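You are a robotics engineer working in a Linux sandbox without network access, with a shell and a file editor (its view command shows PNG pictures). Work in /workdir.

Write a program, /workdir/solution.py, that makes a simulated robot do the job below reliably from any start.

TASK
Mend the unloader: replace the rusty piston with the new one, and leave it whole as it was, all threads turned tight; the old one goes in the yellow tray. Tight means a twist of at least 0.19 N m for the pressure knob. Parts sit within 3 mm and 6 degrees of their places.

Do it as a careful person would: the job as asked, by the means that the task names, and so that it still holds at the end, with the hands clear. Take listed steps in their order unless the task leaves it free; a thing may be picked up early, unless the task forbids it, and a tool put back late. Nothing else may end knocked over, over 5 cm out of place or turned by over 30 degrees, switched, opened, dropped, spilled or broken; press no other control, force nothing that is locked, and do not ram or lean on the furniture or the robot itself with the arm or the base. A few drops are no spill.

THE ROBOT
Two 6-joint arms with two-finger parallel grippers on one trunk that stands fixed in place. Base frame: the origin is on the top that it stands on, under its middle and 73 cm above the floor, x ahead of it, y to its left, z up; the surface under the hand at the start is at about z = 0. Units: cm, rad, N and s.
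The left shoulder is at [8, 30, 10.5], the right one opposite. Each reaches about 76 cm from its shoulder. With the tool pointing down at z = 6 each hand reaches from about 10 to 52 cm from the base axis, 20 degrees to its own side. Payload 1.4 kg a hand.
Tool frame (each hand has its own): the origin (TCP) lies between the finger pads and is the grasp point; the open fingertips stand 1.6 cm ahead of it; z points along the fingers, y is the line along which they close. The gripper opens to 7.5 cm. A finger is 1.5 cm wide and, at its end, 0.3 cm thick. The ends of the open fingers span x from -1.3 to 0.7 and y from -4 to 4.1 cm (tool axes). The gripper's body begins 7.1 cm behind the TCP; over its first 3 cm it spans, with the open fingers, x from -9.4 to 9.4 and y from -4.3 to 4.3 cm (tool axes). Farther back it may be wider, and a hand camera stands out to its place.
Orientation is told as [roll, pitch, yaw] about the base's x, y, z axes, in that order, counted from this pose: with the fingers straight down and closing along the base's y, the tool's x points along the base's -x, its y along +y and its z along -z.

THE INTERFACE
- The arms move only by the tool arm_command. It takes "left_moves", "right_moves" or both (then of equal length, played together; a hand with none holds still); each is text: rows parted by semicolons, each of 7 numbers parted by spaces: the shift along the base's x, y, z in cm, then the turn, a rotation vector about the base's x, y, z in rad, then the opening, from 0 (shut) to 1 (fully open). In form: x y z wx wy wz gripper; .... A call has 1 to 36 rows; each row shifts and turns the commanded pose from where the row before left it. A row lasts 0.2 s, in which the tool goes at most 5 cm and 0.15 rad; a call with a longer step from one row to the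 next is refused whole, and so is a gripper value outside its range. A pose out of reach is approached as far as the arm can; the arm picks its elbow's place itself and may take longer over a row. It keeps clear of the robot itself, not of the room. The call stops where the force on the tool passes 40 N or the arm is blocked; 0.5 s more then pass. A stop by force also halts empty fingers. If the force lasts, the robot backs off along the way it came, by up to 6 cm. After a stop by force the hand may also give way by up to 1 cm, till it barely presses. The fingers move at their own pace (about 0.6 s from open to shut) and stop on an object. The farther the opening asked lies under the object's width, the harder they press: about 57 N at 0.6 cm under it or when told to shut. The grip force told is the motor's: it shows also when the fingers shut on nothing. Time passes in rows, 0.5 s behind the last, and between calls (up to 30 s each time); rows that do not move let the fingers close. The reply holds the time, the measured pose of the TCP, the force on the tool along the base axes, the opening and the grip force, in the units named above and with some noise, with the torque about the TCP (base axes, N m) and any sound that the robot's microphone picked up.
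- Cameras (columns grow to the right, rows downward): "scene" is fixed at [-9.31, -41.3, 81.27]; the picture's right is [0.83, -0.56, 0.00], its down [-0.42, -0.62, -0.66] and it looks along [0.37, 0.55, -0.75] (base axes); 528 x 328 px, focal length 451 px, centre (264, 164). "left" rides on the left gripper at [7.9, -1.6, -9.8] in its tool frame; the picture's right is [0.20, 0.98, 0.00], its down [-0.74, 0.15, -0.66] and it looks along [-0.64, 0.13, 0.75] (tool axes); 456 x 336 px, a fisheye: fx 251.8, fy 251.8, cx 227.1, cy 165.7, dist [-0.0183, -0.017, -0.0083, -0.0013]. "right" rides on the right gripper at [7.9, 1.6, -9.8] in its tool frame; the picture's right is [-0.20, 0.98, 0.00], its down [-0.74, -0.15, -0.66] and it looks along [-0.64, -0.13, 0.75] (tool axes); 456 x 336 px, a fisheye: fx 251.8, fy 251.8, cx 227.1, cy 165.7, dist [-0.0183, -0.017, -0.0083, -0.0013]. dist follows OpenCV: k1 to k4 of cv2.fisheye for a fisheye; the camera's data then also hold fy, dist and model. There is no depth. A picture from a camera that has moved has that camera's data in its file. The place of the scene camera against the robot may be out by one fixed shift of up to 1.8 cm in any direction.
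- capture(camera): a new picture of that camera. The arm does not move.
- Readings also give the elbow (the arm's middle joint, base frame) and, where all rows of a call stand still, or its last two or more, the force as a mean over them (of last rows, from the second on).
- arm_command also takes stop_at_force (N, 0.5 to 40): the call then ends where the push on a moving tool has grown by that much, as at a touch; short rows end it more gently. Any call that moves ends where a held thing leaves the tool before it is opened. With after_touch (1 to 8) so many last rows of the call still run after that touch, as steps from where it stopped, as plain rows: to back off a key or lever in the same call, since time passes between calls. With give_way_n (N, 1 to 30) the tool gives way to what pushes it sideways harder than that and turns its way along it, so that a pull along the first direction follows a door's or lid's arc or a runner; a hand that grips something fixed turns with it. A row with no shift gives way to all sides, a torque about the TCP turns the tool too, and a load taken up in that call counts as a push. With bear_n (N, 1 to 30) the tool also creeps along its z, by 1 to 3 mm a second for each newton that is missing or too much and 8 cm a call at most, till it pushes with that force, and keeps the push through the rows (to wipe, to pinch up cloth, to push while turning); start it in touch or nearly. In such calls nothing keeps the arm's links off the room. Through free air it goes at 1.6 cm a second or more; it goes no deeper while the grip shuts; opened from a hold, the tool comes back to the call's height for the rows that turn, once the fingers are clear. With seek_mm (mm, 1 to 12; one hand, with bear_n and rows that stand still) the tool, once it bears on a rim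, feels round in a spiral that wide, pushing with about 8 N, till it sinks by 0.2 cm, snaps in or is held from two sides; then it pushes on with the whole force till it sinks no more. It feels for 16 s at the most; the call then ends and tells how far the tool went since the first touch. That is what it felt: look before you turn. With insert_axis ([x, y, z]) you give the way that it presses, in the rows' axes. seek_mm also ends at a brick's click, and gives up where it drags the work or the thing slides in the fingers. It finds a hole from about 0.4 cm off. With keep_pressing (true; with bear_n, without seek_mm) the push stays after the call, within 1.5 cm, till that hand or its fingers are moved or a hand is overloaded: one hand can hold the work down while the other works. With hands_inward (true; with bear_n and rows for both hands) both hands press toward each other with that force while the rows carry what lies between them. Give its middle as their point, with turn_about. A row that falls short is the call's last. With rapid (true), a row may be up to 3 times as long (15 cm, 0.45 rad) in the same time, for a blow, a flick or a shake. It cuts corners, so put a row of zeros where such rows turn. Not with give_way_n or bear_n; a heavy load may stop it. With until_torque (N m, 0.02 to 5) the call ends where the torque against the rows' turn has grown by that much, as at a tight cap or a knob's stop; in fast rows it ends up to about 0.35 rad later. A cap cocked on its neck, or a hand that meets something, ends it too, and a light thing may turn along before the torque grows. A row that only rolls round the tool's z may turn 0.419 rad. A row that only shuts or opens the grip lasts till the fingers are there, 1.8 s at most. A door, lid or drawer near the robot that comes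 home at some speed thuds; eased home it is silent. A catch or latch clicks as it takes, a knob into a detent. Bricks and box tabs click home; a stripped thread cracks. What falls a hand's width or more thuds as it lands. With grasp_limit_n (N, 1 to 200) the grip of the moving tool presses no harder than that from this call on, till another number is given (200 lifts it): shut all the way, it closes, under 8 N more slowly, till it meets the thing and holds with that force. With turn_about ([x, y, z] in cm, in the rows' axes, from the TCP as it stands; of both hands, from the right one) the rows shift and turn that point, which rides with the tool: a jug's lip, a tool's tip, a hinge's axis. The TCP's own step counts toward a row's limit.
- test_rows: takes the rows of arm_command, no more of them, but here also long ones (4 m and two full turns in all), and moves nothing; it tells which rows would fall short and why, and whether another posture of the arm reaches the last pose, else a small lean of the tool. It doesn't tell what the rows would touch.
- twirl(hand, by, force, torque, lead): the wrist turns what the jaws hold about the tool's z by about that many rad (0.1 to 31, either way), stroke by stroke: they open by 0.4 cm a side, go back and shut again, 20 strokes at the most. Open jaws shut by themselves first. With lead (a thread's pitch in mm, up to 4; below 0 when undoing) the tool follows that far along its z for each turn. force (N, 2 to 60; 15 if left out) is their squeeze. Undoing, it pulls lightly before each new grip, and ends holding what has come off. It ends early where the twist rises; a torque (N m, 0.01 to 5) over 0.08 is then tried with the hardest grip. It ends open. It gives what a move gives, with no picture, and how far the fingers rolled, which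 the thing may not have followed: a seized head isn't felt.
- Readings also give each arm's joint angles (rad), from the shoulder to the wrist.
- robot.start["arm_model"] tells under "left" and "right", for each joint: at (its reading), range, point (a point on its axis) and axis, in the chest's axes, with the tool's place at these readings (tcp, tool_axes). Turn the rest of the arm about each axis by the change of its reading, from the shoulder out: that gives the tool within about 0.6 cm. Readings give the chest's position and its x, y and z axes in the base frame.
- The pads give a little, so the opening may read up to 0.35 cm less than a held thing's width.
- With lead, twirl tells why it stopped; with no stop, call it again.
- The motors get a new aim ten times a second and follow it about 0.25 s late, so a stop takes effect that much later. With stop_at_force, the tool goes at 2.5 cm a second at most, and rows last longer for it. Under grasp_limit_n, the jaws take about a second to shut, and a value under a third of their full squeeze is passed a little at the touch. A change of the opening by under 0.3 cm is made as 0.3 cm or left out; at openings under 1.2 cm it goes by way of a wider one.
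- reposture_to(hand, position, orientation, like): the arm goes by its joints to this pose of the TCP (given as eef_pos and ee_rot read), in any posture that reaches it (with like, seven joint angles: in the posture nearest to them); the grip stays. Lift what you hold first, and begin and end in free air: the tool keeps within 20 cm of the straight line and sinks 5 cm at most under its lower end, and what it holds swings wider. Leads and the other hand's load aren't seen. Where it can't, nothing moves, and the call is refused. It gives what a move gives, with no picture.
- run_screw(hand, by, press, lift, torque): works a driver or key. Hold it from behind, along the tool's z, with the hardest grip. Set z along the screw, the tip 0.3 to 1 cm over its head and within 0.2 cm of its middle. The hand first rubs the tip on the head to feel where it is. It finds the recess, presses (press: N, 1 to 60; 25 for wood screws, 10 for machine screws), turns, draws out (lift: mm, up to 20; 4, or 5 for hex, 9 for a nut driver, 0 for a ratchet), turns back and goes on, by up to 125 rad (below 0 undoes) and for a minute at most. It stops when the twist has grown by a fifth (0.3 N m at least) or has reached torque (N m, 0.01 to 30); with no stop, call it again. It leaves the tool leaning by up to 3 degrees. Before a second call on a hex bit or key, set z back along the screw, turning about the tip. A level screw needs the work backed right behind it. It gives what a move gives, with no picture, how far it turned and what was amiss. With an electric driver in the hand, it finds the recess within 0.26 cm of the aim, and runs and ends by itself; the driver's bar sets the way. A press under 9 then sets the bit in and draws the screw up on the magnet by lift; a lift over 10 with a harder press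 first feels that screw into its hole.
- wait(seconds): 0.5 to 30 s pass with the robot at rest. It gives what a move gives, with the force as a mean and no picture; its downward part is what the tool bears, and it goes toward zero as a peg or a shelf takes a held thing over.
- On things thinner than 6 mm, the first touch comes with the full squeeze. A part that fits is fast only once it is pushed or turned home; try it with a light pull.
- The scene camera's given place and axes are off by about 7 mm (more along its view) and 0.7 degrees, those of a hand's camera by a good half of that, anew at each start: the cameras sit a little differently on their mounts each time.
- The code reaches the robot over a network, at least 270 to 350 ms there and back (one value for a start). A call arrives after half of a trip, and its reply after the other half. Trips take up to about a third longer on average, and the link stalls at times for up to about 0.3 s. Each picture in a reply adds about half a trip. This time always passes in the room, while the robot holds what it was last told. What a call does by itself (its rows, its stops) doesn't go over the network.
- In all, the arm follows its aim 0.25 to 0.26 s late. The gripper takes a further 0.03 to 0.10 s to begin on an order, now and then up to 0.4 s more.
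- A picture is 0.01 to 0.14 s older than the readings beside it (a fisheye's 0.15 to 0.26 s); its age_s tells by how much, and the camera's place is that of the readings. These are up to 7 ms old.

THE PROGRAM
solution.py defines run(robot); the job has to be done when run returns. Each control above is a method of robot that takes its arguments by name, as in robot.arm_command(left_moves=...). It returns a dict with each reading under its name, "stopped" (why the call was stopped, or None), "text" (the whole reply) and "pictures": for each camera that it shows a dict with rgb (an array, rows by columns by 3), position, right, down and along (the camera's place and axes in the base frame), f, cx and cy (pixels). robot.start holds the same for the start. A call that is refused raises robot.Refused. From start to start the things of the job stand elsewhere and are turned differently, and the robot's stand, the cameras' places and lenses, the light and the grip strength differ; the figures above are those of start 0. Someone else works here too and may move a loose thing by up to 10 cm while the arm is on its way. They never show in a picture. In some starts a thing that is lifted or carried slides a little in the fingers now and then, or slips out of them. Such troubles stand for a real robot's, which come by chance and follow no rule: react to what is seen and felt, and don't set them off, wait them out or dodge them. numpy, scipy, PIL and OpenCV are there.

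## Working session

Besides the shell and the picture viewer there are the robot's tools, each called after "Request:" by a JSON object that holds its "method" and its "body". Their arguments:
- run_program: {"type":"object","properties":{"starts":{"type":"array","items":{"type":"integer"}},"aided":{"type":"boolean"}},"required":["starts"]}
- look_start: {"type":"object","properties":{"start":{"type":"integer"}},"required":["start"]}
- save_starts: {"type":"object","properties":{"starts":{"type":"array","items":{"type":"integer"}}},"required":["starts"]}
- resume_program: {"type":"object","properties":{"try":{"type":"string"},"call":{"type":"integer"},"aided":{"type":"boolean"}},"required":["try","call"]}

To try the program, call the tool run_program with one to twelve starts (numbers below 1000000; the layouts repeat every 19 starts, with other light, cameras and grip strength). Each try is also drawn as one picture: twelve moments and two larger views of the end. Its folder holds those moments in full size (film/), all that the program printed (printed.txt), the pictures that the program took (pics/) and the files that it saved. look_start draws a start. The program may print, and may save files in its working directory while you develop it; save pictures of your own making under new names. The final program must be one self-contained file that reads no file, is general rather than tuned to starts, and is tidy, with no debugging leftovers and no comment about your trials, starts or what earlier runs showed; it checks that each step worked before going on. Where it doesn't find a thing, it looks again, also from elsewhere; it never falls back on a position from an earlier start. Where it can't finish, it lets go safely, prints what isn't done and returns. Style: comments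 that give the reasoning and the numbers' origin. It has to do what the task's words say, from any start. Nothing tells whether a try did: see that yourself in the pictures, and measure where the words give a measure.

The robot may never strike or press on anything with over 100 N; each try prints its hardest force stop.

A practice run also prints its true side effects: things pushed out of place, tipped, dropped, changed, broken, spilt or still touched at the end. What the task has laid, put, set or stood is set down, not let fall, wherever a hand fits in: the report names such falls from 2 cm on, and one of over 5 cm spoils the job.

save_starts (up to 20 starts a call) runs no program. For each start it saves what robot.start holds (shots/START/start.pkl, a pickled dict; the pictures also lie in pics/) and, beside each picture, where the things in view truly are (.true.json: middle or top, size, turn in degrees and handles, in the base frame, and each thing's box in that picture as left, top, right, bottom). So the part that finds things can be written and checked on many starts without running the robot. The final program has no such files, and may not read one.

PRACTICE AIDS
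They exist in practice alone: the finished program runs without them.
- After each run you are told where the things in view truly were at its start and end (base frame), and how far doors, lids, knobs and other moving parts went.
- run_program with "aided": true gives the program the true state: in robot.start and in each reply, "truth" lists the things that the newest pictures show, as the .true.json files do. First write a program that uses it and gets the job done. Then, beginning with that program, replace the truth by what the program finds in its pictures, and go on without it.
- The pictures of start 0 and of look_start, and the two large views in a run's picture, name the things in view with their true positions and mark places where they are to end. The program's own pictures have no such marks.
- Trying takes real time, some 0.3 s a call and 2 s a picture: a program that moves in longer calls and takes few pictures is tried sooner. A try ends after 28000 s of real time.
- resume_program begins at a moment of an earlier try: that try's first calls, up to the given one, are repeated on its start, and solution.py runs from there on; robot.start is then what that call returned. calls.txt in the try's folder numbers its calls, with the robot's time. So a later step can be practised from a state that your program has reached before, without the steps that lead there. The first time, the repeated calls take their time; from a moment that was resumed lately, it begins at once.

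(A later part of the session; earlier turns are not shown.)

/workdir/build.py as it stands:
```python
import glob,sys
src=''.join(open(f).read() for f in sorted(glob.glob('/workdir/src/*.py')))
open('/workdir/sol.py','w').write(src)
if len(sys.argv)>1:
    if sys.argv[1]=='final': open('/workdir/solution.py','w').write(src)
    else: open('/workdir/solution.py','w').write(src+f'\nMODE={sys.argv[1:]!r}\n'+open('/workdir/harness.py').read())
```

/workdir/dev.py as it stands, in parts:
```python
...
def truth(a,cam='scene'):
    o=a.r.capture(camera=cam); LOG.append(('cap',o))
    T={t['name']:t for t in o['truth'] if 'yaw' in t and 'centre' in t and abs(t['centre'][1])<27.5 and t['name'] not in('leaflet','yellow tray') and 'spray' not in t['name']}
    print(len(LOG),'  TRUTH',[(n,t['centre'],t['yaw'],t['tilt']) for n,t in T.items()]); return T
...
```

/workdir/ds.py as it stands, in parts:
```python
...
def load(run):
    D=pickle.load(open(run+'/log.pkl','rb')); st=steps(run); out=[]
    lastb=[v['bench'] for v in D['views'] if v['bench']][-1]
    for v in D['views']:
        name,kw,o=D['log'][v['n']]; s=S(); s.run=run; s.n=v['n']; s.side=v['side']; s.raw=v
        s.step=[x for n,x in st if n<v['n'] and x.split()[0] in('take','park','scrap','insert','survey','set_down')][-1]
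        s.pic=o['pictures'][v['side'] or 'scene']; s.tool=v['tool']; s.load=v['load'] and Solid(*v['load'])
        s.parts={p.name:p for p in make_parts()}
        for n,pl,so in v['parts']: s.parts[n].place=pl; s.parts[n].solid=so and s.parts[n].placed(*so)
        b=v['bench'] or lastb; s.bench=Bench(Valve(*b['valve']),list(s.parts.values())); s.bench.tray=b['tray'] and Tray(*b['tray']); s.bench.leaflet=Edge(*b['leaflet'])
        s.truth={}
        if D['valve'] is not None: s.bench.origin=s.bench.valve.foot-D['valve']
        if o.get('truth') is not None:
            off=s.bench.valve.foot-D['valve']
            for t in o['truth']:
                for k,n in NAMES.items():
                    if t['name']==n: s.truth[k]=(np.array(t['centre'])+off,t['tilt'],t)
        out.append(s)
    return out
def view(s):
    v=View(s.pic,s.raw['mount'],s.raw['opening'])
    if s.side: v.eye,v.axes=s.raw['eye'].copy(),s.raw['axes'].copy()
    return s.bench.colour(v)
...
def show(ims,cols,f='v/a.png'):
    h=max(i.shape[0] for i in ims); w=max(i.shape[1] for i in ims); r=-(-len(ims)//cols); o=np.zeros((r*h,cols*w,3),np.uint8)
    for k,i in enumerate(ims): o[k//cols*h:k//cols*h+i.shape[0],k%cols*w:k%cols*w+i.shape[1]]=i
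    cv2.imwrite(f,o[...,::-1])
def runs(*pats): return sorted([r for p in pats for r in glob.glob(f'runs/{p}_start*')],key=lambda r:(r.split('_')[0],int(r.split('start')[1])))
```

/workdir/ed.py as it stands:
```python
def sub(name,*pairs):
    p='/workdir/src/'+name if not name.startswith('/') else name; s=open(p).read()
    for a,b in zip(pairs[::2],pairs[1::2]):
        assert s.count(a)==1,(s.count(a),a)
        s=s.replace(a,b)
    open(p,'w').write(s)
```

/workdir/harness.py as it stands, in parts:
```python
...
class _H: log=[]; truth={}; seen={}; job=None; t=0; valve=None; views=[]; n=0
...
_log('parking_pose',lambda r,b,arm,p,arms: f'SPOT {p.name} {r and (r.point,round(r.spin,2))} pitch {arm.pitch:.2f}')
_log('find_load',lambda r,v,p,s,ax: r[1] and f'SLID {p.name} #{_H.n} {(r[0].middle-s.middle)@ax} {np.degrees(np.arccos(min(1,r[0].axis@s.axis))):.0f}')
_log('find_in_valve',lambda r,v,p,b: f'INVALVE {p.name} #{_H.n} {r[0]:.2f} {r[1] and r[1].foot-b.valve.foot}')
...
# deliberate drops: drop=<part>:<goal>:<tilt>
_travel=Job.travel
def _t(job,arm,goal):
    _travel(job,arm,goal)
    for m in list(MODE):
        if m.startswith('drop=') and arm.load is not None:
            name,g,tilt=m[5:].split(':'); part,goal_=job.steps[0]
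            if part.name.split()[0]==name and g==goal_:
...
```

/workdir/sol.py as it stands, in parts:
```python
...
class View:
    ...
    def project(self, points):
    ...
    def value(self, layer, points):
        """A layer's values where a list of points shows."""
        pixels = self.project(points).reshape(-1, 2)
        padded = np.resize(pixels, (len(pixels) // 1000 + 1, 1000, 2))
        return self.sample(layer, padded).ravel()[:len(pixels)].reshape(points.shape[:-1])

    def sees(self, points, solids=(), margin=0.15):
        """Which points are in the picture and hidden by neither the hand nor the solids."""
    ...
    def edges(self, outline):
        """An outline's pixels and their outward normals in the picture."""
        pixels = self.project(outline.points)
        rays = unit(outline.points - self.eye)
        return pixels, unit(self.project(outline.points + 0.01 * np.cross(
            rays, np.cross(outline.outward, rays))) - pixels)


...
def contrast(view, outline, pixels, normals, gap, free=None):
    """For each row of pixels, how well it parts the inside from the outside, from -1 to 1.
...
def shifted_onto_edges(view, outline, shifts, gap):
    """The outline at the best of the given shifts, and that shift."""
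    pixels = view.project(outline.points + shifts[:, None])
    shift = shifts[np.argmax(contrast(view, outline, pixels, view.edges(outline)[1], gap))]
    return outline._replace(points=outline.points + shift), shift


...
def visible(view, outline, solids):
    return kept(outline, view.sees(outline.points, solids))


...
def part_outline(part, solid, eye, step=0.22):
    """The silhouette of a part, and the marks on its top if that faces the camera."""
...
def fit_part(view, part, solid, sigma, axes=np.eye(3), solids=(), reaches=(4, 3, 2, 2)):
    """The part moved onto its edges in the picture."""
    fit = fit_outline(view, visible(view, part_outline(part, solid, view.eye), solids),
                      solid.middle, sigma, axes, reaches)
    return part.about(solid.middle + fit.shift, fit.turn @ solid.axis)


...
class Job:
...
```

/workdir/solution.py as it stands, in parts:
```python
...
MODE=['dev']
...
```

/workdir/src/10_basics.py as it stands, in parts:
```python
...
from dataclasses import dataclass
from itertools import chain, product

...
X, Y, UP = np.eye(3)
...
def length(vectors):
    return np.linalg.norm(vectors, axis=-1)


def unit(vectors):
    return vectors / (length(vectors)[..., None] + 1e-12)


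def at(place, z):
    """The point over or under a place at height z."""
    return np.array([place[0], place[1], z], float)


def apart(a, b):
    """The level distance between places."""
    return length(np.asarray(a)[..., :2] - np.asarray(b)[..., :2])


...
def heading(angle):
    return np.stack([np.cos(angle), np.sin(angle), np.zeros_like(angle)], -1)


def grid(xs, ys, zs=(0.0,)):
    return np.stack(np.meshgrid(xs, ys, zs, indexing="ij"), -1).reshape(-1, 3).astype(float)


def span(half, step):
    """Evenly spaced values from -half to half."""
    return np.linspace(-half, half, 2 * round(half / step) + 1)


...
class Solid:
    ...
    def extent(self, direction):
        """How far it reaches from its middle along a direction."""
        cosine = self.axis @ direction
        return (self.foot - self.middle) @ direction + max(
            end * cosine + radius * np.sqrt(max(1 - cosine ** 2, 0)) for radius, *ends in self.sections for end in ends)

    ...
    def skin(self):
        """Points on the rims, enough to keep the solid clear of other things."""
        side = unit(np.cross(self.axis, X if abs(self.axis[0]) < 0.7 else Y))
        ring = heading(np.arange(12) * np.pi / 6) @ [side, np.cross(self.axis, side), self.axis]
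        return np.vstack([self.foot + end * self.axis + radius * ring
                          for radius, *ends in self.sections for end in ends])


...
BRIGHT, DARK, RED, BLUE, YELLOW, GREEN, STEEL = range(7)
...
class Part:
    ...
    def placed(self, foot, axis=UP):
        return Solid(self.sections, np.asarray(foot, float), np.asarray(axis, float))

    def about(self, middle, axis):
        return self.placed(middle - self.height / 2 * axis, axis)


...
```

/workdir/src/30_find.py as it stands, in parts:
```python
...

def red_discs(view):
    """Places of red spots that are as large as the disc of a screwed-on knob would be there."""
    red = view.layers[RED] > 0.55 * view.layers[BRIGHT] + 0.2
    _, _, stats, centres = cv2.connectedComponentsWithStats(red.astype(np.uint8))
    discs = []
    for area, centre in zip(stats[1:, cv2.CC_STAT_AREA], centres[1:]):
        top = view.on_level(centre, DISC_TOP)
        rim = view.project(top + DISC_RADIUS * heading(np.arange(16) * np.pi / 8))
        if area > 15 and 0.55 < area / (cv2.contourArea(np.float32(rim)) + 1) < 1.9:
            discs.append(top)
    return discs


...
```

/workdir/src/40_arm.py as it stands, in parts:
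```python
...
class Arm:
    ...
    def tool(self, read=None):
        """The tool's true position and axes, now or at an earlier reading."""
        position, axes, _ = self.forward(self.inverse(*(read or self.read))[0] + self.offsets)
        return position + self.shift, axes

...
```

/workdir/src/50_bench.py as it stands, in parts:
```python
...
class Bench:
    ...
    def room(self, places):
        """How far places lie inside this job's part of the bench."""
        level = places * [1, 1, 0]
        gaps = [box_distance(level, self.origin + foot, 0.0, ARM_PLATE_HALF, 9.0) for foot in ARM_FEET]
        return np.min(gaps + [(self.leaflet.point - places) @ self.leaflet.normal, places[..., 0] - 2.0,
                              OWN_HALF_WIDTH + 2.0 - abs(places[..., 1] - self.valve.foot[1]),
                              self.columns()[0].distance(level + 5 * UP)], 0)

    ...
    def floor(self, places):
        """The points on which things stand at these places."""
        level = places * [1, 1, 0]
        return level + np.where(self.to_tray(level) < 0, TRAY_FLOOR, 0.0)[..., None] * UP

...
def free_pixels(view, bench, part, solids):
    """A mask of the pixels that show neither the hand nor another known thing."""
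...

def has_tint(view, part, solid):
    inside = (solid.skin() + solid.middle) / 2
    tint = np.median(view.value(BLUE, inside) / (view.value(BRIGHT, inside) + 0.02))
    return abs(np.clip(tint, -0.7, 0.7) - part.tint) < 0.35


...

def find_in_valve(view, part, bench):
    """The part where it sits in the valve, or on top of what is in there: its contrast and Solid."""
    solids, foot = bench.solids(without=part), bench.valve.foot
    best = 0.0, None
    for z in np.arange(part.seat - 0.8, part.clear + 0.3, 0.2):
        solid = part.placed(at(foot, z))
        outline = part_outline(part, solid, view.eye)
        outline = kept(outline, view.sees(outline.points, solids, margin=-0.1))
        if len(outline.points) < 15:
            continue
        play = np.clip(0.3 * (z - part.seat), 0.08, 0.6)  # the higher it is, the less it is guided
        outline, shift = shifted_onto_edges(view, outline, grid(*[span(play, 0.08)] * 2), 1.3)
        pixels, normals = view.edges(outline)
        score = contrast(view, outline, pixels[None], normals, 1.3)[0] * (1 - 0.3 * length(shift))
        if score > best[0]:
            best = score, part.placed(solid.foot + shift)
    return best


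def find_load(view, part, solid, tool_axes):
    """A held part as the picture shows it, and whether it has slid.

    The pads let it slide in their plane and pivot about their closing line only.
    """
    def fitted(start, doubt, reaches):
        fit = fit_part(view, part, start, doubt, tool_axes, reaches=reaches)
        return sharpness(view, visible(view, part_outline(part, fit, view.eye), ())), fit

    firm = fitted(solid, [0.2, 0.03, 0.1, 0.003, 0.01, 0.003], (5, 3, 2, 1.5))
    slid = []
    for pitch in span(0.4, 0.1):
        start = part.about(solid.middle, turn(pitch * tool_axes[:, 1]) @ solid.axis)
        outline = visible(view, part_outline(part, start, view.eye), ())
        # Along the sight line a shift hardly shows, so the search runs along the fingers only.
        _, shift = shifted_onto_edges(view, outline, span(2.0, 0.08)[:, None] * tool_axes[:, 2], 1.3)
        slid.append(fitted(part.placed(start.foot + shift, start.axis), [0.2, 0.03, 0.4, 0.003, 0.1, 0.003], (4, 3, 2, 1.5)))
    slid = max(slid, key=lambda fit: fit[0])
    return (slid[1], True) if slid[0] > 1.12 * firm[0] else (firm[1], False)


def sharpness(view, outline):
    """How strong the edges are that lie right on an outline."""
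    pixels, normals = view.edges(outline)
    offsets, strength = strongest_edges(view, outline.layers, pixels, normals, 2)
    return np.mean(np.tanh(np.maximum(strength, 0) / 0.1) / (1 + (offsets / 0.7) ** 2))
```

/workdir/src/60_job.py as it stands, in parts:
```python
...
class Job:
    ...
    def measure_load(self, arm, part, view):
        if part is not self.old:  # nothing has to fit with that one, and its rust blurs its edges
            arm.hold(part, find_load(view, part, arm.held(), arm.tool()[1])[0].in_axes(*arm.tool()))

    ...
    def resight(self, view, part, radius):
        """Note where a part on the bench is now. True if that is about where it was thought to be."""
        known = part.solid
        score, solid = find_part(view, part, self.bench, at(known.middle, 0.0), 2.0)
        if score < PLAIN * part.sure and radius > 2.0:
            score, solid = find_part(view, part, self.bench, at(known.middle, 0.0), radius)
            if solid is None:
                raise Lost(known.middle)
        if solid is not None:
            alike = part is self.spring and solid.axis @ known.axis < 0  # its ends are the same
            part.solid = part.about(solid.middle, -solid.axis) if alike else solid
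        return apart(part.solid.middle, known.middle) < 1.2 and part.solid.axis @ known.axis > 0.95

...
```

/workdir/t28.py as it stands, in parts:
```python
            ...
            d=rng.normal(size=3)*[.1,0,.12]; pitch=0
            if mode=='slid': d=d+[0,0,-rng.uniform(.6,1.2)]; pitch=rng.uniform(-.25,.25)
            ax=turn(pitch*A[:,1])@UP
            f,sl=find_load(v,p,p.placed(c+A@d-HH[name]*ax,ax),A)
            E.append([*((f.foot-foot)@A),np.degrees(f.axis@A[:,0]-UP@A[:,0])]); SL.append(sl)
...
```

```bash
cd /workdir && python - <<'E'
from ed import sub
s=open('src/50_bench.py').read()
i=s.index('def has_tint'); j=s.index('def find_in_valve')
s=s[:i]+'''def colours_agree(view, part, solid):
    """Whether a match has the part's tint, and a red disc at its near end just if the part has one there."""
    inside = (solid.skin() + solid.middle) / 2
    tint = np.median(view.value(BLUE, inside) / (view.value(BRIGHT, inside) + 0.02))
    if abs(np.clip(tint, -0.7, 0.7) - part.tint) > 0.35:
        return False
    side = np.sign((view.eye - solid.middle) @ solid.axis)
    end = solid.middle + side * part.height / 2 * solid.axis
    if part.layer != DARK or side * unit(view.eye - end) @ solid.axis < 0.25 or not view.sees(end[None]).all():
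        return True
    red = (view.value(RED, end[None]) > 0.55 * view.value(BRIGHT, end[None]) + 0.2).all()
    return red == (side > 0) or not part.marks


def resting(part, tilt, yaw, place):
    """The part as it stands or lies on a point, with its middle over it."""
    solid = part.about(place, np.cos(tilt) * UP + np.sin(tilt) * heading(yaw))
    return part.placed(solid.foot + solid.extent(-UP) * UP, solid.axis)


def matches(view, part, bench, near, radius, attitudes, free):
    """The part's best contrast and Solid for each attitude and each tile of the bench round a place."""
    tiles = near + grid(*[3.0 * span(np.ceil(radius / 3.0 - 0.5), 1.0)] * 2)
    for tile in bench.floor(tiles[(apart(tiles, near) < radius + 1.0) & (bench.room(tiles) > -1.0)]):
        pixel = length(tile - view.eye) / view.focal[0]  # its width in cm there
        if pixel > 0.14 or not view.sees(tile + grid([-1, 1], [-1, 1], [0.0, part.height])).any():
            continue
        shifts = grid(*[span(1.5, 1.8 * pixel)] * 2)
        for tilt, yaw in attitudes:
            solid = resting(part, tilt, yaw, tile)
            outline = part_outline(part, solid, view.eye, step=0.3)
            pixels, normals = view.edges(outline)
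            # Within a tile each point moves in the picture along a nearly straight line.
            slopes = np.array([view.project(outline.points + way / 2) - view.project(outline.points - way / 2)
                               for way in (X, Y)])
            scores = contrast(view, outline, pixels + np.tensordot(shifts[:, :2], slopes, 1), normals, 1.3, free)
            if scores.max() > 0.6 * part.sure:
                yield scores.max(), part.placed(solid.foot + shifts[np.argmax(scores)], solid.axis)


def find_part(view, part, bench, near, radius, fallen=True, likely=UP, solids=()):
    """The part on the bench within a radius of a place: its contrast and its Solid (or None).

    With fallen it may also lie or stand on its head; any but the likely axis has to fit better.
    """
    free = free_pixels(view, bench, part, solids)
    best = part.sure, None
    for tilt in (0.0, *part.tilts)[:None if fallen else 1]:
        yaws = np.arange(28) * np.pi / 14 if tilt % np.pi else [0.0]
        found = sorted(matches(view, part, bench, near, radius, [(tilt, yaw) for yaw in yaws], free),
                       key=lambda match: -match[0])
        for solid in islice((solid for _, solid in found if colours_agree(view, part, solid)), 5):
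            yaw_doubt = 0.15 if tilt % np.pi else 1e-3
            solid = fit_part(view, part, solid, [0.3, 0.3, 0.15, 1e-3, 1e-3, yaw_doubt], reaches=(3, 2, 2))
            outline = part_outline(part, solid, view.eye)
            pixels, normals = view.edges(outline)
            score = contrast(view, outline, pixels[None], normals, 1.3, free)[0]
            score *= 1.0 if solid.axis @ likely > 0.95 else 0.9 if tilt < np.pi else 0.8
            if score > best[0]:
                best = score, solid
    return best


'''+s[j:]
i=s.index('def find_load'); j=s.index('def sharpness')
s=s[:i]+'''def find_load(view, part, solid, tool_axes):
    """A held part as the picture shows it. It stays square to the pads, but may have slid down."""
    def fitted(start, doubt):
        fit = fit_part(view, part, start, [0.2, 0.03, doubt, 0.003, 0.01, 0.003], tool_axes, reaches=(5, 3, 2, 1.5))
        return sharpness(view, visible(view, part_outline(part, fit, view.eye), ())), fit

    # Along the sight line a shift hardly shows, so the search runs along the way down only.
    outline = visible(view, part_outline(part, solid, view.eye), ())
    if len(outline.points) < 10:
        return solid
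    _, shift = shifted_onto_edges(view, outline, span(1.6, 0.08)[:, None] * UP, 1.3)
    firm, slid = fitted(solid, 0.1), fitted(part.placed(solid.foot + shift, solid.axis), 0.2)
    return slid[1] if slid[0] > 1.1 * firm[0] else firm[1]


'''+s[j:]
open('src/50_bench.py','w').write(s)
sub('10_basics.py','import chain, product','import chain, islice, product')
sub('60_job.py','arm.tool()[1])[0].in_axes','arm.tool()[1]).in_axes',
'''        score, solid = find_part(view, part, self.bench, at(known.middle, 0.0), 2.0)
''','''        score, solid = find_part(view, part, self.bench, at(known.middle, 0.0), 2.0, likely=known.axis)
''','''at(known.middle, 0.0), radius)
''','''at(known.middle, 0.0), radius, likely=known.axis)
''','''        if solid is not None:
            alike = part is self.spring and solid.axis @ known.axis < 0  # its ends are the same
            part.solid = part.about(solid.middle, -solid.axis) if alike else solid
''','''        part.solid = solid or known
''')
sub('/workdir/harness.py',"""r[1] and f'SLID {p.name} #{_H.n} {(r[0].middle-s.middle)@ax} {np.degrees(np.arccos(min(1,r[0].axis@s.axis))):.0f}')""","""length(r.middle-s.middle)>.33 and f'SLID {p.name} #{_H.n} {(r.middle-s.middle)@ax}')""")
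sub('/workdir/ds.py',"in('take','park','scrap','insert','survey','set_down')","in('take','take_from_valve','take_from_bench','park','scrap','insert','survey','set_down','recover')")
E
python build.py; sed -i 's/d=d+\[0,0,-rng.uniform(.6,1.2)\]; pitch=rng.uniform(-.25,.25)/d=d+[0,0,-rng.uniform(.4,1.2)]/; s/f,sl=find_load(v,p,p.placed(c+A@d-HH\[name\]\*ax,ax),A)/f=find_load(v,p,p.placed(c+A@d-HH[name]*ax,ax),A); sl=0/' t28.py; python t28.py knob spring guide "new piston"
cat > t31.py <<'E'
# attitude confusion: raw score per tilt near the true place
from ds import *
import sys,time
name=sys.argv[1]; R=[]; t0=time.time()
for r in runs(*sys.argv[2].split(',')):
    for s in load(r):
        if not(s.side and s.parts[name].place=='bench' and name in s.truth and s.step!='survey' and name in s.step): continue
        c,tilt,t=s.truth[name]; v=view(s); p=s.parts[name]; T=p.tilts; row=[]
        if s.load or length(c-v.eye)>30: continue
        for tt in (0,*T):
            p.tilts=(tt,) if tt else (); 
            free=free_pixels(v,s.bench,p,()); yaws=np.arange(28)*np.pi/14 if tt%np.pi else [0.]
            F=sorted(matches(v,p,s.bench,at(c,0),2.,[(tt,y) for y in yaws],free),key=lambda m:-m[0]); b=0
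            for so in islice((so for _,so in F if colours_agree(v,p,so)),5):
                so=fit_part(v,p,so,[.3,.3,.15,1e-3,1e-3,.15 if tt%np.pi else 1e-3],reaches=(3,2,2)); o=part_outline(p,so,v.eye); px,n=v.edges(o); b=max(b,contrast(v,o,px[None],n,1.3,free)[0])
            row.append(b)
        p.tilts=T; R.append((tilt,*row))
        if len(sys.argv)>3: print(r,s.n,tilt,np.array(row))
R=np.array(R); print(name,len(R),'s/view',round((time.time()-t0)/len(R),2))
for tl in np.unique(np.round(R[:,0]/20)):
    k=np.round(R[:,0]/20)==tl; A=R[k,1:]; i=np.argmin(abs(np.degrees([0,*T])-R[k,0].mean()))
    print(' true tilt',R[k,0].mean().round(),k.sum(),'own min/10%/med',np.percentile(A[:,i],[0,10,50]),'ratio med',np.median(A/(A[:,i:i+1]+1e-9),0),'90%',np.percentile(A/(A[:,i:i+1]+1e-9),90,axis=0),'max',(A/(A[:,i:i+1]+1e-9)).max(0))
E
(python t31.py knob 021,023 & python t31.py guide 021,023; wait; python t31.py spring 021,023 & python t31.py "new piston" 021,023; wait)
```

```text
knob same 29 slid 0.0 median [ 0.06 -0.01  0.04 -0.06] sd [0.05 0.04 0.05 0.34] max [0.17 0.09 0.15 0.84]
knob slid 29 slid 0.0 median [ 0.06 -0.    0.03  0.09] sd [0.05 0.04 0.06 0.33] max [0.19 0.08 0.12 0.83]
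spring same 37 slid 0.0 median [ 0.03 -0.    0.    0.24] sd [0.06 0.03 0.08 0.34] max [0.14 0.09 0.23 1.28]
spring slid 37 slid 0.0 median [ 0.04  0.01 -0.02  0.22] sd [0.11 0.03 0.19 0.39] max [0.4  0.05 0.77 1.22]
guide same 45 slid 0.0 median [ 0.04 -0.   -0.02  0.05] sd [0.04 0.03 0.06 0.14] max [0.13 0.06 0.2  0.41]
guide slid 45 slid 0.0 median [ 0.05 -0.01 -0.04  0.06] sd [0.08 0.03 0.15 0.18] max [0.29 0.07 0.54 0.56]
new piston same 24 slid 0.0 median [ 0.03  0.   -0.03  0.06] sd [0.04 0.03 0.06 0.32] max [0.13 0.09 0.11 0.63]
new piston slid 24 slid 0.0 median [0.01 0.01 0.   0.05] sd [0.06 0.03 0.12 0.28] max [0.16 0.08 0.33 0.64]
knob 51 s/view 0.22
 true tilt 0.0 40 own min/10%/med [0.6  0.69 0.84] ratio med [1.   0.16 0.  ] 90% [1.   0.56 0.  ] max [1.   0.85 1.19]
 true tilt 90.0 11 own min/10%/med [0.88 0.89 0.92] ratio med [0.   1.   0.37] 90% [0.   1.   0.39] max [0.   1.   0.39]
guide 40 s/view 0.42
 true tilt 0.0 40 own min/10%/med [0.78 0.87 0.97] ratio med [1.   0.78 0.7  0.9 ] 90% [1.   0.87 0.77 0.99] max [1.   0.9  0.78 1.01]
spring 37 s/view 0.17
 true tilt 0.0 37 own min/10%/med [0.51 0.72 0.92] ratio med [1.   0.71] 90% [1.   0.79] max [1.   0.81]
new piston 33 s/view 0.26
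 true tilt 0.0 33 own min/10%/med [0.28 0.38 0.44] ratio med [1.   0.68] 90% [1.   0.77] max [1.   0.97]
```

```bash
cd /workdir && python - <<'E'
from ed import sub
sub('50_bench.py','''    if part.layer != DARK or side * unit(view.eye - end) @ solid.axis < 0.25 or not view.sees(end[None]).all():
        return True
    red = (view.value(RED, end[None]) > 0.55 * view.value(BRIGHT, end[None]) + 0.2).all()
    return red == (side > 0) or not part.marks
''','''    shows = side * unit(view.eye - end) @ solid.axis > 0.25 and view.sees(end[None])[0]
    if not shows or RED not in [layer for _, _, layer in part.marks]:
        return True
    return is_red(view.value(RED, end), view.value(BRIGHT, end)) == (side > 0)
''')
sub('30_find.py','''def red_discs(view):''','''def is_red(redness, brightness):
    return redness > 0.55 * brightness + 0.2


def red_discs(view):''','''    red = view.layers[RED] > 0.55 * view.layers[BRIGHT] + 0.2
''','''    red = is_red(view.layers[RED], view.layers[BRIGHT])
''')
sub('/workdir/harness.py',"_travel=Job.travel\n","""_travel=Job.travel
import os as _os
_START=int(_os.getcwd().split('start')[-1]) if 'start' in _os.getcwd() else -1
for _m in list(MODE):
    if _m.startswith(f'{_START}:'): MODE+=['drop='+x for x in _m.split(':',1)[1].split(',')]
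""")
E
python build.py dev 20:knob:bench:0.9,spring:bench:0.9 21:guide:bench:0.9,new:valve:0.9 22:rusty:tray:0.9,spring:valve:0,knob:valve:0 24:new:valve:0,guide:valve:0,rusty:tray:0 && python -c "import sol"; python t31.py knob 023 v | awk '$4<0.7 || 1' | head -12
```

```text
runs/023_start4 79 0 [0.88 0.   0.  ]
runs/023_start4 288 0 [0.98 0.   0.  ]
runs/023_start4 292 0 [0.87 0.48 0.  ]
runs/023_start4 294 0 [0.99 0.57 0.  ]
runs/023_start4 298 0 [0.7  0.6  0.84]
runs/023_start4 311 90 [0.   0.89 0.29]
runs/023_start4 313 90 [0.   0.98 0.36]
runs/023_start4 315 90 [0.   0.92 0.36]
runs/023_start4 317 90 [0.   0.98 0.36]
runs/023_start4 319 90 [0.   0.92 0.29]
runs/023_start4 321 90 [0.   0.98 0.37]
runs/023_start4 323 90 [0.   0.92 0.36]
```

Request:
{"method": "run_program", "body": {"starts": [20,21,22,24], "aided": true}}

```text
start 20: the program ran to its end; ended at 630 s after 330 calls; force stops 0; side effects: none; picture: runs/024_start20/film.png
truly, at the start (base frame, cm): new piston middle [26.3, -2.5, 2.2], turned 46.0 degrees; pressure knob middle [34.5, 2.0, 7.4], turned -90.0 degrees; scrap top [34.5, -13.8, 0.4], turned -59.0 degrees; red spray tip middle [37.9, 31.5, 2.1], turned -90.0 degrees; green spray tip middle [42.3, 31.5, 2.1], turned -90.0 degrees; nozzle cone middle [35.5, -28.0, 3.4], turned -90.0 degrees; black spray tip middle [33.5, 31.5, 2.1], turned -90.0 degrees; rotor middle [38.5, -36.0, 1.9], turned -90.0 degrees; white spray tip middle [29.1, 31.5, 2.1], turned -90.0 degrees; gauze filter middle [29.5, -36.0, 1.3], turned -90.0 degrees; yellow spray tip middle [24.7, 31.5, 2.1], turned -90.0 degrees; yellow tray middle [34.5, -13.8, 1.1], turned -59.0 degrees; nozzle inlet body middle [35.5, -47.0, 2.2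], turned -90.0 degrees; hour meter middle [23.5, 39.0, 1.3], turned -102.0 degrees; control panel middle [37.0, 51.5, 2.3], turned -90.0 degrees; pressure gauge middle [23.3, 47.0, 1.4], turned -65.0 degrees
truly, at the end (base frame, cm): pressure knob middle [34.5, 2.0, 7.4], turned 59.0 degrees; rusty piston middle [33.7, -12.4, 2.6], turned -111.0 degrees; scrap top [34.5, -13.8, 0.4], turned -59.0 degrees; yellow spray tip middle [24.7, 31.5, 2.1], turned -90.0 degrees; white spray tip middle [29.1, 31.5, 2.1], turned -90.0 degrees; hour meter middle [23.5, 39.0, 1.3], turned -102.0 degrees; gauze filter middle [29.5, -36.0, 1.3], turned -90.0 degrees; black spray tip middle [33.5, 31.5, 2.1], turned -90.0 degrees; nozzle cone middle [35.5, -28.0, 3.4], turned -90.0 degrees; pressure gauge middle [23.3, 47.0, 1.4], turned -65.0 degrees; red spray tip middle [37.9, 31.5, 2.1], turned -90.0 degrees; rotor middle [38.5, -36.0, 1.9], turned -90.0 degrees; nozzle inlet body middle [35.5, -47.0, 2.2], turned -90.0 degrees; green spray tip middle [42.3, 31.5, 2.1], turned -90.0 degrees; soap knob middle [23.8, 53.9, 0.9], turned -130.0 degrees; control panel middle [37.0, 51.5, 2.3], turned -90.0 degrees
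['END', 'cpu 57 t 629.7 calls 330']

start 21: the program ran to its end; ended at 67 s after 26 calls; force stops 0; side effects: none; picture: runs/024_start21/film.png
truly, at the start (base frame, cm): pressure knob middle [34.5, 7.0, 7.4], turned -90.0 degrees; scrap top [24.4, -5.8, 0.4], turned -85.0 degrees; rotor middle [38.5, -31.0, 1.9], turned -90.0 degrees; red spray tip middle [37.9, 36.5, 2.1], turned -90.0 degrees; green spray tip middle [42.3, 36.5, 2.1], turned -90.0 degrees; nozzle cone middle [35.5, -23.0, 3.4], turned -90.0 degrees; black spray tip middle [33.5, 36.5, 2.1], turned -90.0 degrees; gauze filter middle [29.5, -31.0, 1.3], turned -90.0 degrees; white spray tip middle [29.1, 36.5, 2.1], turned -90.0 degrees; nozzle inlet body middle [35.5, -42.0, 2.2], turned -90.0 degrees; yellow spray tip middle [24.7, 36.5, 2.1], turned -90.0 degrees; hour meter middle [23.5, 44.0, 1.3], turned -102.0 degrees; leaflet middle [62.9, -42.0, 13.3], turned -90.0 degrees; control panel middle [37.0, 56.5, 2.3], turned -90.0 degrees; leaflet middle [57.5, 6.8, 13.3], turned -86.0 degrees; pressure gauge middle [23.3, 52.0, 1.4], turned -65.0 degrees
truly, at the end (base frame, cm): scrap top [24.4, -5.8, 0.4], turned -85.0 degrees; gauze filter middle [29.5, -31.0, 1.3], turned -90.0 degrees; hour meter middle [23.5, 44.0, 1.3], turned -102.0 degrees; nozzle cone middle [35.5, -23.0, 3.4], turned -90.0 degrees; nozzle inlet body middle [35.5, -42.0, 2.2], turned -90.0 degrees; rotor middle [38.5, -31.0, 1.9], turned -90.0 degrees; control panel middle [37.0, 56.5, 2.3], turned -90.0 degrees; yellow tray middle [24.4, -5.8, 1.1], turned -85.0 degrees; leaflet middle [62.9, -42.0, 13.3], turned -90.0 degrees
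['Stopped: the valve does not show well enough to steer by. Not done: knob to the bench, spring to the bench, guide to the bench, rusty piston to the tr', 'END', 'cpu 4 t 67.3 calls 26']

start 22: the program ran to its end; ended at 282 s after 140 calls; force stops 0; side effects: none; picture: runs/024_start22/film.png
truly, at the start (base frame, cm): new piston middle [29.6, -9.5, 2.2], turned 134.0 degrees; pressure knob middle [34.5, 2.0, 7.4], turned -90.0 degrees; scrap top [19.3, 7.3, 0.4], turned 152.0 degrees; red spray tip middle [37.9, 31.5, 2.1], turned -90.0 degrees; green spray tip middle [42.3, 31.5, 2.1], turned -90.0 degrees; black spray tip middle [33.5, 31.5, 2.1], turned -90.0 degrees; nozzle cone middle [35.5, -28.0, 3.4], turned -90.0 degrees; rotor middle [38.5, -36.0, 1.9], turned -90.0 degrees; white spray tip middle [29.1, 31.5, 2.1], turned -90.0 degrees; gauze filter middle [29.5, -36.0, 1.3], turned -90.0 degrees; yellow spray tip middle [24.7, 31.5, 2.1], turned -90.0 degrees; hour meter middle [23.5, 39.0, 1.3], turned -102.0 degrees; nozzle inlet body middle [35.5, -47.0, 2.2], turned -90.0 degrees; control panel middle [37.0, 51.5, 2.3], turned -90.0 degrees; pressure gauge middle [23.3, 47.0, 1.4], turned -65.0 degrees; leaflet middle [52.3, 7.2, 13.3], turned -90.0 degrees
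truly, at the end (base frame, cm): new piston middle [29.6, -9.5, 2.2], turned 134.0 degrees; piston guide middle [27.8, 17.8, 1.1], turned -159.0 degrees; blue spring middle [25.7, -2.8, 1.6], turned -105.0 degrees; pressure knob middle [34.1, 13.8, 3.0], turned 52.0 degrees; rusty piston middle [18.5, -6.0, 2.2], turned -109.0 degrees; scrap top [19.3, 7.3, 0.4], turned 152.0 degrees; yellow spray tip middle [24.7, 31.5, 2.1], turned -90.0 degrees; gauze filter middle [29.5, -36.0, 1.3], turned -90.0 degrees; white spray tip middle [29.1, 31.5, 2.1], turned -90.0 degrees; hour meter middle [23.5, 39.0, 1.3], turned -102.0 degrees; nozzle cone middle [35.5, -28.0, 3.4], turned -90.0 degrees; black spray tip middle [33.5, 31.5, 2.1], turned -90.0 degrees; rotor middle [38.5, -36.0, 1.9], turned -90.0 degrees; pressure gauge middle [23.3, 47.0, 1.4], turned -65.0 degrees; red spray tip middle [37.9, 31.5, 2.1], turned -90.0 degrees; nozzle inlet body middle [35.5, -47.0, 2.2], turned -90.0 degrees
['Stopped: the left hand is stopped on its way to [18.4  8.2  4. ]. Not done: rusty piston to the tray, new piston to the valve, guide to the valve, spr', 'END', 'cpu 13 t 282.2 calls 140']

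start 24: the program ran to its end; ended at 610 s after 363 calls; force stops 1, the hardest at 40 N; side effects: none; picture: runs/024_start24/film.png
truly, at the start (base frame, cm): new piston middle [23.0, 24.1, 2.2], turned -2.0 degrees; pressure knob middle [19.5, 12.0, 7.4], turned -90.0 degrees; scrap top [17.2, -4.7, 0.4], turned -97.0 degrees; green spray tip middle [27.3, 41.5, 2.1], turned -90.0 degrees; leaflet middle [47.9, -37.0, 13.3], turned -90.0 degrees; red spray tip middle [22.9, 41.5, 2.1], turned -90.0 degrees; rotor middle [23.5, -26.0, 1.9], turned -90.0 degrees; leaflet middle [38.5, 13.0, 13.3], turned -91.0 degrees; black spray tip middle [18.5, 41.5, 2.1], turned -90.0 degrees; nozzle cone middle [20.5, -18.0, 3.4], turned -90.0 degrees; white spray tip middle [14.1, 41.5, 2.1], turned -90.0 degrees; nozzle inlet body middle [20.5, -37.0, 2.2], turned -90.0 degrees; yellow tray middle [17.2, -4.7, 1.1], turned -97.0 degrees; hour meter middle [8.5, 49.0, 1.3], turned -102.0 degrees; control panel middle [22.0, 61.5, 2.3], turned -90.0 degrees; leaflet middle [47.9, 61.5, 13.3], turned -90.0 degrees
truly, at the end (base frame, cm): pressure knob middle [19.5, 12.0, 7.4], turned 106.0 degrees; rusty piston middle [17.5, -4.6, 2.6], turned 177.0 degrees; scrap top [17.2, -4.7, 0.4], turned -97.0 degrees; nozzle inlet body middle [20.5, -37.0, 2.2], turned -90.0 degrees; black spray tip middle [18.5, 41.5, 2.1], turned -90.0 degrees; red spray tip middle [22.9, 41.5, 2.1], turned -90.0 degrees; rotor middle [23.5, -26.0, 1.9], turned -90.0 degrees; green spray tip middle [27.3, 41.5, 2.1], turned -90.0 degrees; gauze filter middle [14.5, -26.0, 1.3], turned -90.0 degrees; yellow spray tip middle [9.7, 41.5, 2.1], turned -90.0 degrees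; nozzle cone middle [20.5, -18.0, 3.4], turned -90.0 degrees; hour meter middle [8.5, 49.0, 1.3], turned -102.0 degrees; leaflet middle [38.5, 13.0, 13.3], turned -91.0 degrees; leaflet middle [47.9, -37.0, 13.3], turned -90.0 degrees; pressure gauge middle [8.3, 57.0, 1.4], turned -65.0 degrees; control panel middle [22.0, 61.5, 2.3], turned -90.0 degrees
['END', 'cpu 33 t 610.2 calls 363']
```

```bash
cd /workdir && python anom.py runs/024_start* | grep -v "HELD" | cut -c1-210; grep -v "^   #" runs/024_start21/out.txt | cut -c1-170
```

```text
runs/024_start20 wiggles 7 {'take': 10, 'park': 4, 'inse': 5} cpu 57 t 629.7 calls 330
   park left knob #69 t165.9 |   DROP drop=knob:bench:0.9
   recover knob #72 t178.1 | > recover knob #72 t178.1
   park left spring #90 t240. |   DROP drop=spring:bench:0.9
   recover spring #93 t250.3 | > recover spring #93 t250.3
   take_bench knob #226 t437. |   GRASP knob left spin -0.66 pitch -0.5 op 7.1
   take_bench knob #226 t437. |   PART knob #232 [ 0.01 -0.21 -0.16] tilt 90 believed 90 CHANGED at [23.63  8.85  2.46]
   take_bench knob #232 t447. |   GRASP knob left spin -0.67 pitch 0.5 op 7.1
runs/024_start21 wiggles 0 {} cpu 4 t 67.3 calls 26
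     CAL left 0 of 4 dq
    | Stopped: the valve does not show well enough to steer by. Not done: knob to the bench, spring to the bench, guide to the bench, rusty piston to the tray, new piston to the valve, guide to the valve, sprin
runs/024_start22 wiggles 0 {'take': 4, 'park': 4} cpu 13 t 282.2 calls 140
   scrap left rusty piston #1 |   DROP drop=rusty:tray:0.9
   scrap left rusty piston #1 |    #127 t255.4 l n14 [F[1.8, 0.0, 1.7] Tz-0.06 op1.06  !! [('left hand out of reach, approached as far as the arm can', "row 13 (row 13: the arm would meet the robot's body
   scrap left rusty piston #1 |    #128 t258.1 l n10 [F[0.4, -2.5, 0.9] Tz0.02 op1.06  !! [('left hand out of reach, approached as far as the arm can', "row 9 (row 9: the arm would meet the robot's body; 
   scrap left rusty piston #1 |    #129 t260.7 l n10 [F[0.0, 0.0, 1.1] Tz0.0 op1.06  !! [('left hand out of reach, approached as far as the arm can', "row 9 (row 9: the arm would meet the robot's body; sh
   scrap left rusty piston #1 | Stopped: the left hand is stopped on its way to [18.4  8.2  4. ]. Not done: rusty piston to the tray, new piston to the valve, guide to the valve, spring to the valve, knob to th
runs/024_start24 wiggles 4 {'take': 14, 'park': 3, 'inse': 6} cpu 33 t 610.2 calls 363
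     CAL left 5 of 6 dq
   scrap left rusty piston #1 |   DROP drop=rusty:tray:0
   recover rusty piston #128  | > recover rusty piston #128 t247.1
   insert left new piston #16 |   DROP drop=new:valve:0
   recover new piston #170 t3 | > recover new piston #170 t315.3
   take_bench guide #210 t364 |   PART guide #216 [-0.51  4.01  0.04] tilt 0 believed 0 same at [13.45 14.16  0.99]
   take_bench guide #219 t376 |   PART guide #222 [-0.1   0.17 -0.1 ] tilt 0 believed 0 CHANGED at [13.05 18.    1.13]
   insert left guide #232 t40 |   DROP drop=guide:valve:0
   recover guide #234 t408.0 | > recover guide #234 t408.0
   take_valve guide #237 t411 |    #243 t418.0 l n1 [1F[-1.5, 1.2, 0.4] Tz-0.04 op2.85 !! stopped in row 1 (left hand): the force on the tool passed its limit at 40 N (the readings are from after the stop
> survey  #0 t0
> rest left #1 t0
> rest right #2 t2.5
  CAL left 0 of 4 dq [0. 0. 0. 0. 0. 0.] shift [0. 0. 0.] mount [-0.01  0.44  0.17]
> rest left #12 t24.3
Stopped: the valve does not show well enough to steer by. Not done: knob to the bench, spring to the bench, guide to the bench, rusty piston to the tray, new piston to th
> withdraw  #25 t61.0
> rest right #25 t61.0
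END
cpu 4 t 67.3 calls 26
```

```bash
cd /workdir && sed -n '/DROP drop=guide/,/#250/p' runs/024_start24/out.txt | cut -c1-200; sed -n '/take_from_bench guide #210/,/#222/p' runs/024_start24/out.txt | cut -c1-170; grep -o "row 13 (row.*" runs/024_start22/out.txt | cut -c1-300
```

```text
  DROP drop=guide:valve:0
   #234 t408.0 l n1 [20.13, 12.75, 10.87] [0.041, 0.035, 0.346] F[-0.6, -0.7, 0.1] Tz0.02 op5.55  
> recover guide #234 t408.0
   #235 t409.0 l n1 [20.13, 12.75, 10.87] [0.041, 0.035, 0.346] F[1.0, -0.4, -0.3] Tz0.04 op5.55  
   #236 t411.0 l n6 [20.09, 12.81, 11.5] [0.047, 0.038, 0.347] F[-0.1, 0.5, 0.5] Tz0.05 op5.55  
  VALVEFIX [ 0.12 -0.11  0.12]
  INVALVE guide #237 0.98 [ 0.   -0.08  4.6 ]
> take_from_valve guide #237 t411.0
   #238 t413.6 l n6 [20.11, 12.83, 9.35] [0.04, 0.033, 0.346] F[-0.1, 0.1, -0.2] Tz0.03 op5.55  
  VALVEFIX [ 0.02  0.04 -0.  ]
   #240 t415.4 l n2 [20.03, 12.86, 7.52] [0.042, 0.035, 0.346] F[0.3, -0.3, 1.0] Tz0.0 op5.55  
  VALVEFIX [0.01 0.05 0.  ]
   #242 t416.9 l n1 [20.02, 12.75, 7.43] [0.04, 0.035, 0.345] F[-1.1, 0.1, 0.4] Tz0.0 op5.55  
   #243 t418.0 l n1 [19.92, 12.82, 7.48] [0.045, 0.035, 0.347] F[-1.5, 1.2, 0.4] Tz-0.04 op2.85 !! stopped in row 1 (left hand): the force on the tool passed its limit at 40 N (the readings are from a
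   #244 t420.4 l n8 [19.86, 12.76, 10.82] [0.04, 0.035, 0.349] F[-1.0, -0.1, -1.1] Tz-0.01 op2.85  
  HELD guide #245 true-believed (tool axes) [ 0.11 -0.   -0.31] tilt 0 believed 0.0
  VALVEFIX [ 0.01 -0.05  0.  ]
> insert left guide #245 t420.4
   #246 t423.1 l n6 [19.92, 12.83, 10.72] [0.039, 0.033, 0.346] F[0.0, -0.2, 0.3] Tz-0.02 op2.85  
  HELD guide #247 true-believed (tool axes) [ 0.02  0.06 -0.04] tilt 1 believed 0.1
  VALVEFIX [-0.04 -0.   -0.  ]
   #248 t424.6 l n1 [20.0, 12.85, 10.71] [0.039, 0.033, 0.346] F[-0.6, -0.4, 0.1] Tz0.01 op2.85  
   #249 t425.6 l n1 [20.03, 12.9, 10.69] [0.042, 0.032, 0.344] F[-1.4, 2.5, -2.2] Tz0.02 op2.85  
  HELD guide #250 true-believed (tool axes) [ 0.03  0.04 -0.02] tilt 1 believed 0.2
> take_from_bench guide #210 t364.6
  GRASP guide left spin -1.05 pitch 0.0 op 5.6
   #212 t367.6 l n9 [13.28, 16.52, 9.1] [-0.047, 0.03, -2.131] F[0.1, -0.4, -0.3] Tz-0.04 op5.52  
  FOUND guide #213 r2.0 0.94 (array([13.45, 14.16,  0.99]), 0)
  PART guide #213 [-0.11  0.21  0.04] tilt 0 believed 0 same at [13.45 14.16  0.99]
  FOUND knob #213 r6.0 0.95 (array([10.44,  9.86,  3.05]), 0)
   #214 t370.4 l n5 [13.25, 16.39, 4.88] [-0.044, 0.028, -2.132] F[-1.3, -0.1, 0.4] Tz0.01 op5.52  
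   #215 t371.7 l n2 [13.21, 16.55, 2.83] [-0.045, 0.028, -2.131] F[0.5, 0.1, 1.1] Tz0.01 op5.52  
  FOUND guide #216 r2.0 0.50 None
  PART guide #216 [-0.51  4.01  0.04] tilt 0 believed 0 same at [13.45 14.16  0.99]
   #217 t374.1 l n1 [13.2, 16.59, 2.82] [-0.045, 0.028, -2.133] F[-0.2, 0.7, 1.0] Tz0.0 op3.66  
   #218 t375.2 l n1 [13.2, 16.59, 2.82] [-0.045, 0.028, -2.133] F[0.4, -1.0, 1.2] Tz-0.02 op3.66  
   #219 t376.4 l n1 [13.2, 16.58, 2.82] [-0.045, 0.028, -2.133] F[-0.9, -0.7, -0.7] Tz0.03 op5.55  
> take_from_bench guide #219 t376.4
  GRASP guide left spin -1.05 pitch 0.0 op 5.6
   #221 t379.6 l n10 [13.33, 16.46, 9.08] [-0.044, 0.028, -2.133] F[0.3, -0.7, 0.4] Tz-0.02 op5.55  
  FOUND guide #222 r2.0 0.50 None
row 13 (row 13: the arm would meet the robot's body; short by 0.5 cm and 0.0 rad)")]
```

```bash
cd /workdir && cat > t32.py <<'E'
from ds import *
import sys
D=load(sys.argv[1]); ims=[]
for s in D[:14]:
    v=view(s); print(s.n,s.side,np.round(np.median(v.rgb,(0,1))),[np.round(d,1) for d in red_discs(v)])
    if s.n in map(int,sys.argv[2].split(',')): ims.append(np.clip(v.rgb,0,255).astype(np.uint8))
print(s.bench.valve)
show(ims,3)
E
python t32.py runs/024_start21 4,6,8,10,15,17
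```

```text
1 None [135. 121. 109.] [array([34. ,  5.4, 10.3])]
4 None [135. 120. 109.] []
6 left [99. 91. 75.] [array([ 45.2, -21.9,  10.4])]
8 left [101.  94.  74.] []
10 left [84. 78. 70.] [array([19.8, -7.8, 10.4])]
12 left [78. 71. 55.] []
15 right [107. 103.  92.] [array([ 38.8, -30.1,  10.4]), array([ 37. , -12.3,  10.4]), array([30.6,  4.5, 10.4])]
17 right [97. 90. 73.] [array([ 23.8, -14. ,  10.4]), array([32.2,  4.6, 10.4]), array([41.8, 18.8, 10.4]), array([41.7, 25.5, 10.4])]
19 right [76. 71. 56.] []
21 right [110. 105.  89.] [array([ 19.6, -14.5,  10.4]), array([ 38.1, -10.2,  10.4])]
23 right [112. 108.  90.] [array([48.7,  9.4, 10.4]), array([ 36.7, -22.2,  10.4])]
25 right [81. 74. 60.] [array([ 27.3, -46.9,  10.4])]
Valve(foot=array([ 12.3 , -13.15,   0.  ]), yaw=np.float64(-1.4187837790405518))
```

View /workdir/v/a.png

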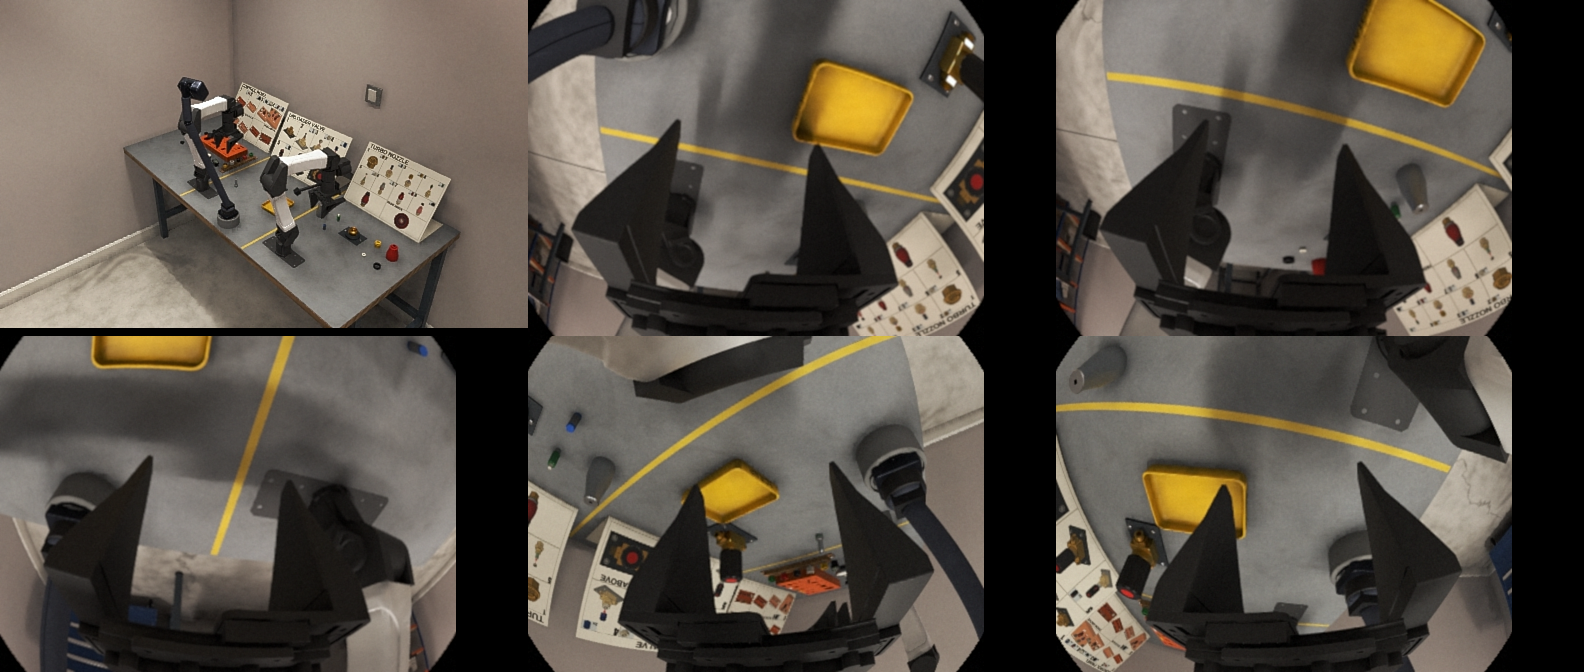

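Request:
{"method": "save_starts", "body": {"starts": [19,20,21,22,23,24,25,26,27,28,29,30,31,32,33,34,35,36,37,38]}}

```text
shots/19: start.pkl, pics/000_scene.true.json, pics/000_right.true.json, pics/000_left.true.json
shots/20: start.pkl, pics/000_scene.true.json, pics/000_right.true.json, pics/000_left.true.json
shots/21: start.pkl, pics/000_scene.true.json, pics/000_right.true.json, pics/000_left.true.json
shots/22: start.pkl, pics/000_scene.true.json, pics/000_right.true.json, pics/000_left.true.json
shots/23: start.pkl, pics/000_scene.true.json, pics/000_right.true.json, pics/000_left.true.json
shots/24: start.pkl, pics/000_scene.true.json, pics/000_right.true.json, pics/000_left.true.json
shots/25: start.pkl, pics/000_scene.true.json, pics/000_right.true.json, pics/000_left.true.json
shots/26: start.pkl, pics/000_scene.true.json, pics/000_right.true.json, pics/000_left.true.json
shots/27: start.pkl, pics/000_scene.true.json, pics/000_right.true.json, pics/000_left.true.json
shots/28: start.pkl, pics/000_scene.true.json, pics/000_right.true.json, pics/000_left.true.json
shots/29: start.pkl, pics/000_scene.true.json, pics/000_right.true.json, pics/000_left.true.json
shots/30: start.pkl, pics/000_scene.true.json, pics/000_right.true.json, pics/000_left.true.json
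shots/31: start.pkl, pics/000_scene.true.json, pics/000_right.true.json, pics/000_left.true.json
shots/32: start.pkl, pics/000_scene.true.json, pics/000_right.true.json, pics/000_left.true.json
shots/33: start.pkl, pics/000_scene.true.json, pics/000_right.true.json, pics/000_left.true.json
shots/34: start.pkl, pics/000_scene.true.json, pics/000_right.true.json, pics/000_left.true.json
shots/35: start.pkl, pics/000_scene.true.json, pics/000_right.true.json, pics/000_left.true.json
shots/36: start.pkl, pics/000_scene.true.json, pics/000_right.true.json, pics/000_left.true.json
shots/37: start.pkl, pics/000_scene.true.json, pics/000_right.true.json, pics/000_left.true.json
shots/38: start.pkl, pics/000_scene.true.json, pics/000_right.true.json, pics/000_left.true.json
```

Request:
{"method": "save_starts", "body": {"starts": [39,40,41,42,43,44,45,46,47,48,49,50,51,52,53,54,55,56,57,58]}}

```text
shots/39: start.pkl, pics/000_scene.true.json, pics/000_right.true.json, pics/000_left.true.json
shots/40: start.pkl, pics/000_scene.true.json, pics/000_right.true.json, pics/000_left.true.json
shots/41: start.pkl, pics/000_scene.true.json, pics/000_right.true.json, pics/000_left.true.json
shots/42: start.pkl, pics/000_scene.true.json, pics/000_right.true.json, pics/000_left.true.json
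shots/43: start.pkl, pics/000_scene.true.json, pics/000_right.true.json, pics/000_left.true.json
shots/44: start.pkl, pics/000_scene.true.json, pics/000_right.true.json, pics/000_left.true.json
shots/45: start.pkl, pics/000_scene.true.json, pics/000_right.true.json, pics/000_left.true.json
shots/46: start.pkl, pics/000_scene.true.json, pics/000_right.true.json, pics/000_left.true.json
shots/47: start.pkl, pics/000_scene.true.json, pics/000_right.true.json, pics/000_left.true.json
shots/48: start.pkl, pics/000_scene.true.json, pics/000_right.true.json, pics/000_left.true.json
shots/49: start.pkl, pics/000_scene.true.json, pics/000_right.true.json, pics/000_left.true.json
shots/50: start.pkl, pics/000_scene.true.json, pics/000_right.true.json, pics/000_left.true.json
shots/51: start.pkl, pics/000_scene.true.json, pics/000_right.true.json, pics/000_left.true.json
shots/52: start.pkl, pics/000_scene.true.json, pics/000_right.true.json, pics/000_left.true.json
shots/53: start.pkl, pics/000_scene.true.json, pics/000_right.true.json, pics/000_left.true.json
shots/54: start.pkl, pics/000_scene.true.json, pics/000_right.true.json, pics/000_left.true.json
shots/55: start.pkl, pics/000_scene.true.json, pics/000_right.true.json, pics/000_left.true.json
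shots/56: start.pkl, pics/000_scene.true.json, pics/000_right.true.json, pics/000_left.true.json
shots/57: start.pkl, pics/000_scene.true.json, pics/000_right.true.json, pics/000_left.true.json
shots/58: start.pkl, pics/000_scene.true.json, pics/000_right.true.json, pics/000_left.true.json
```

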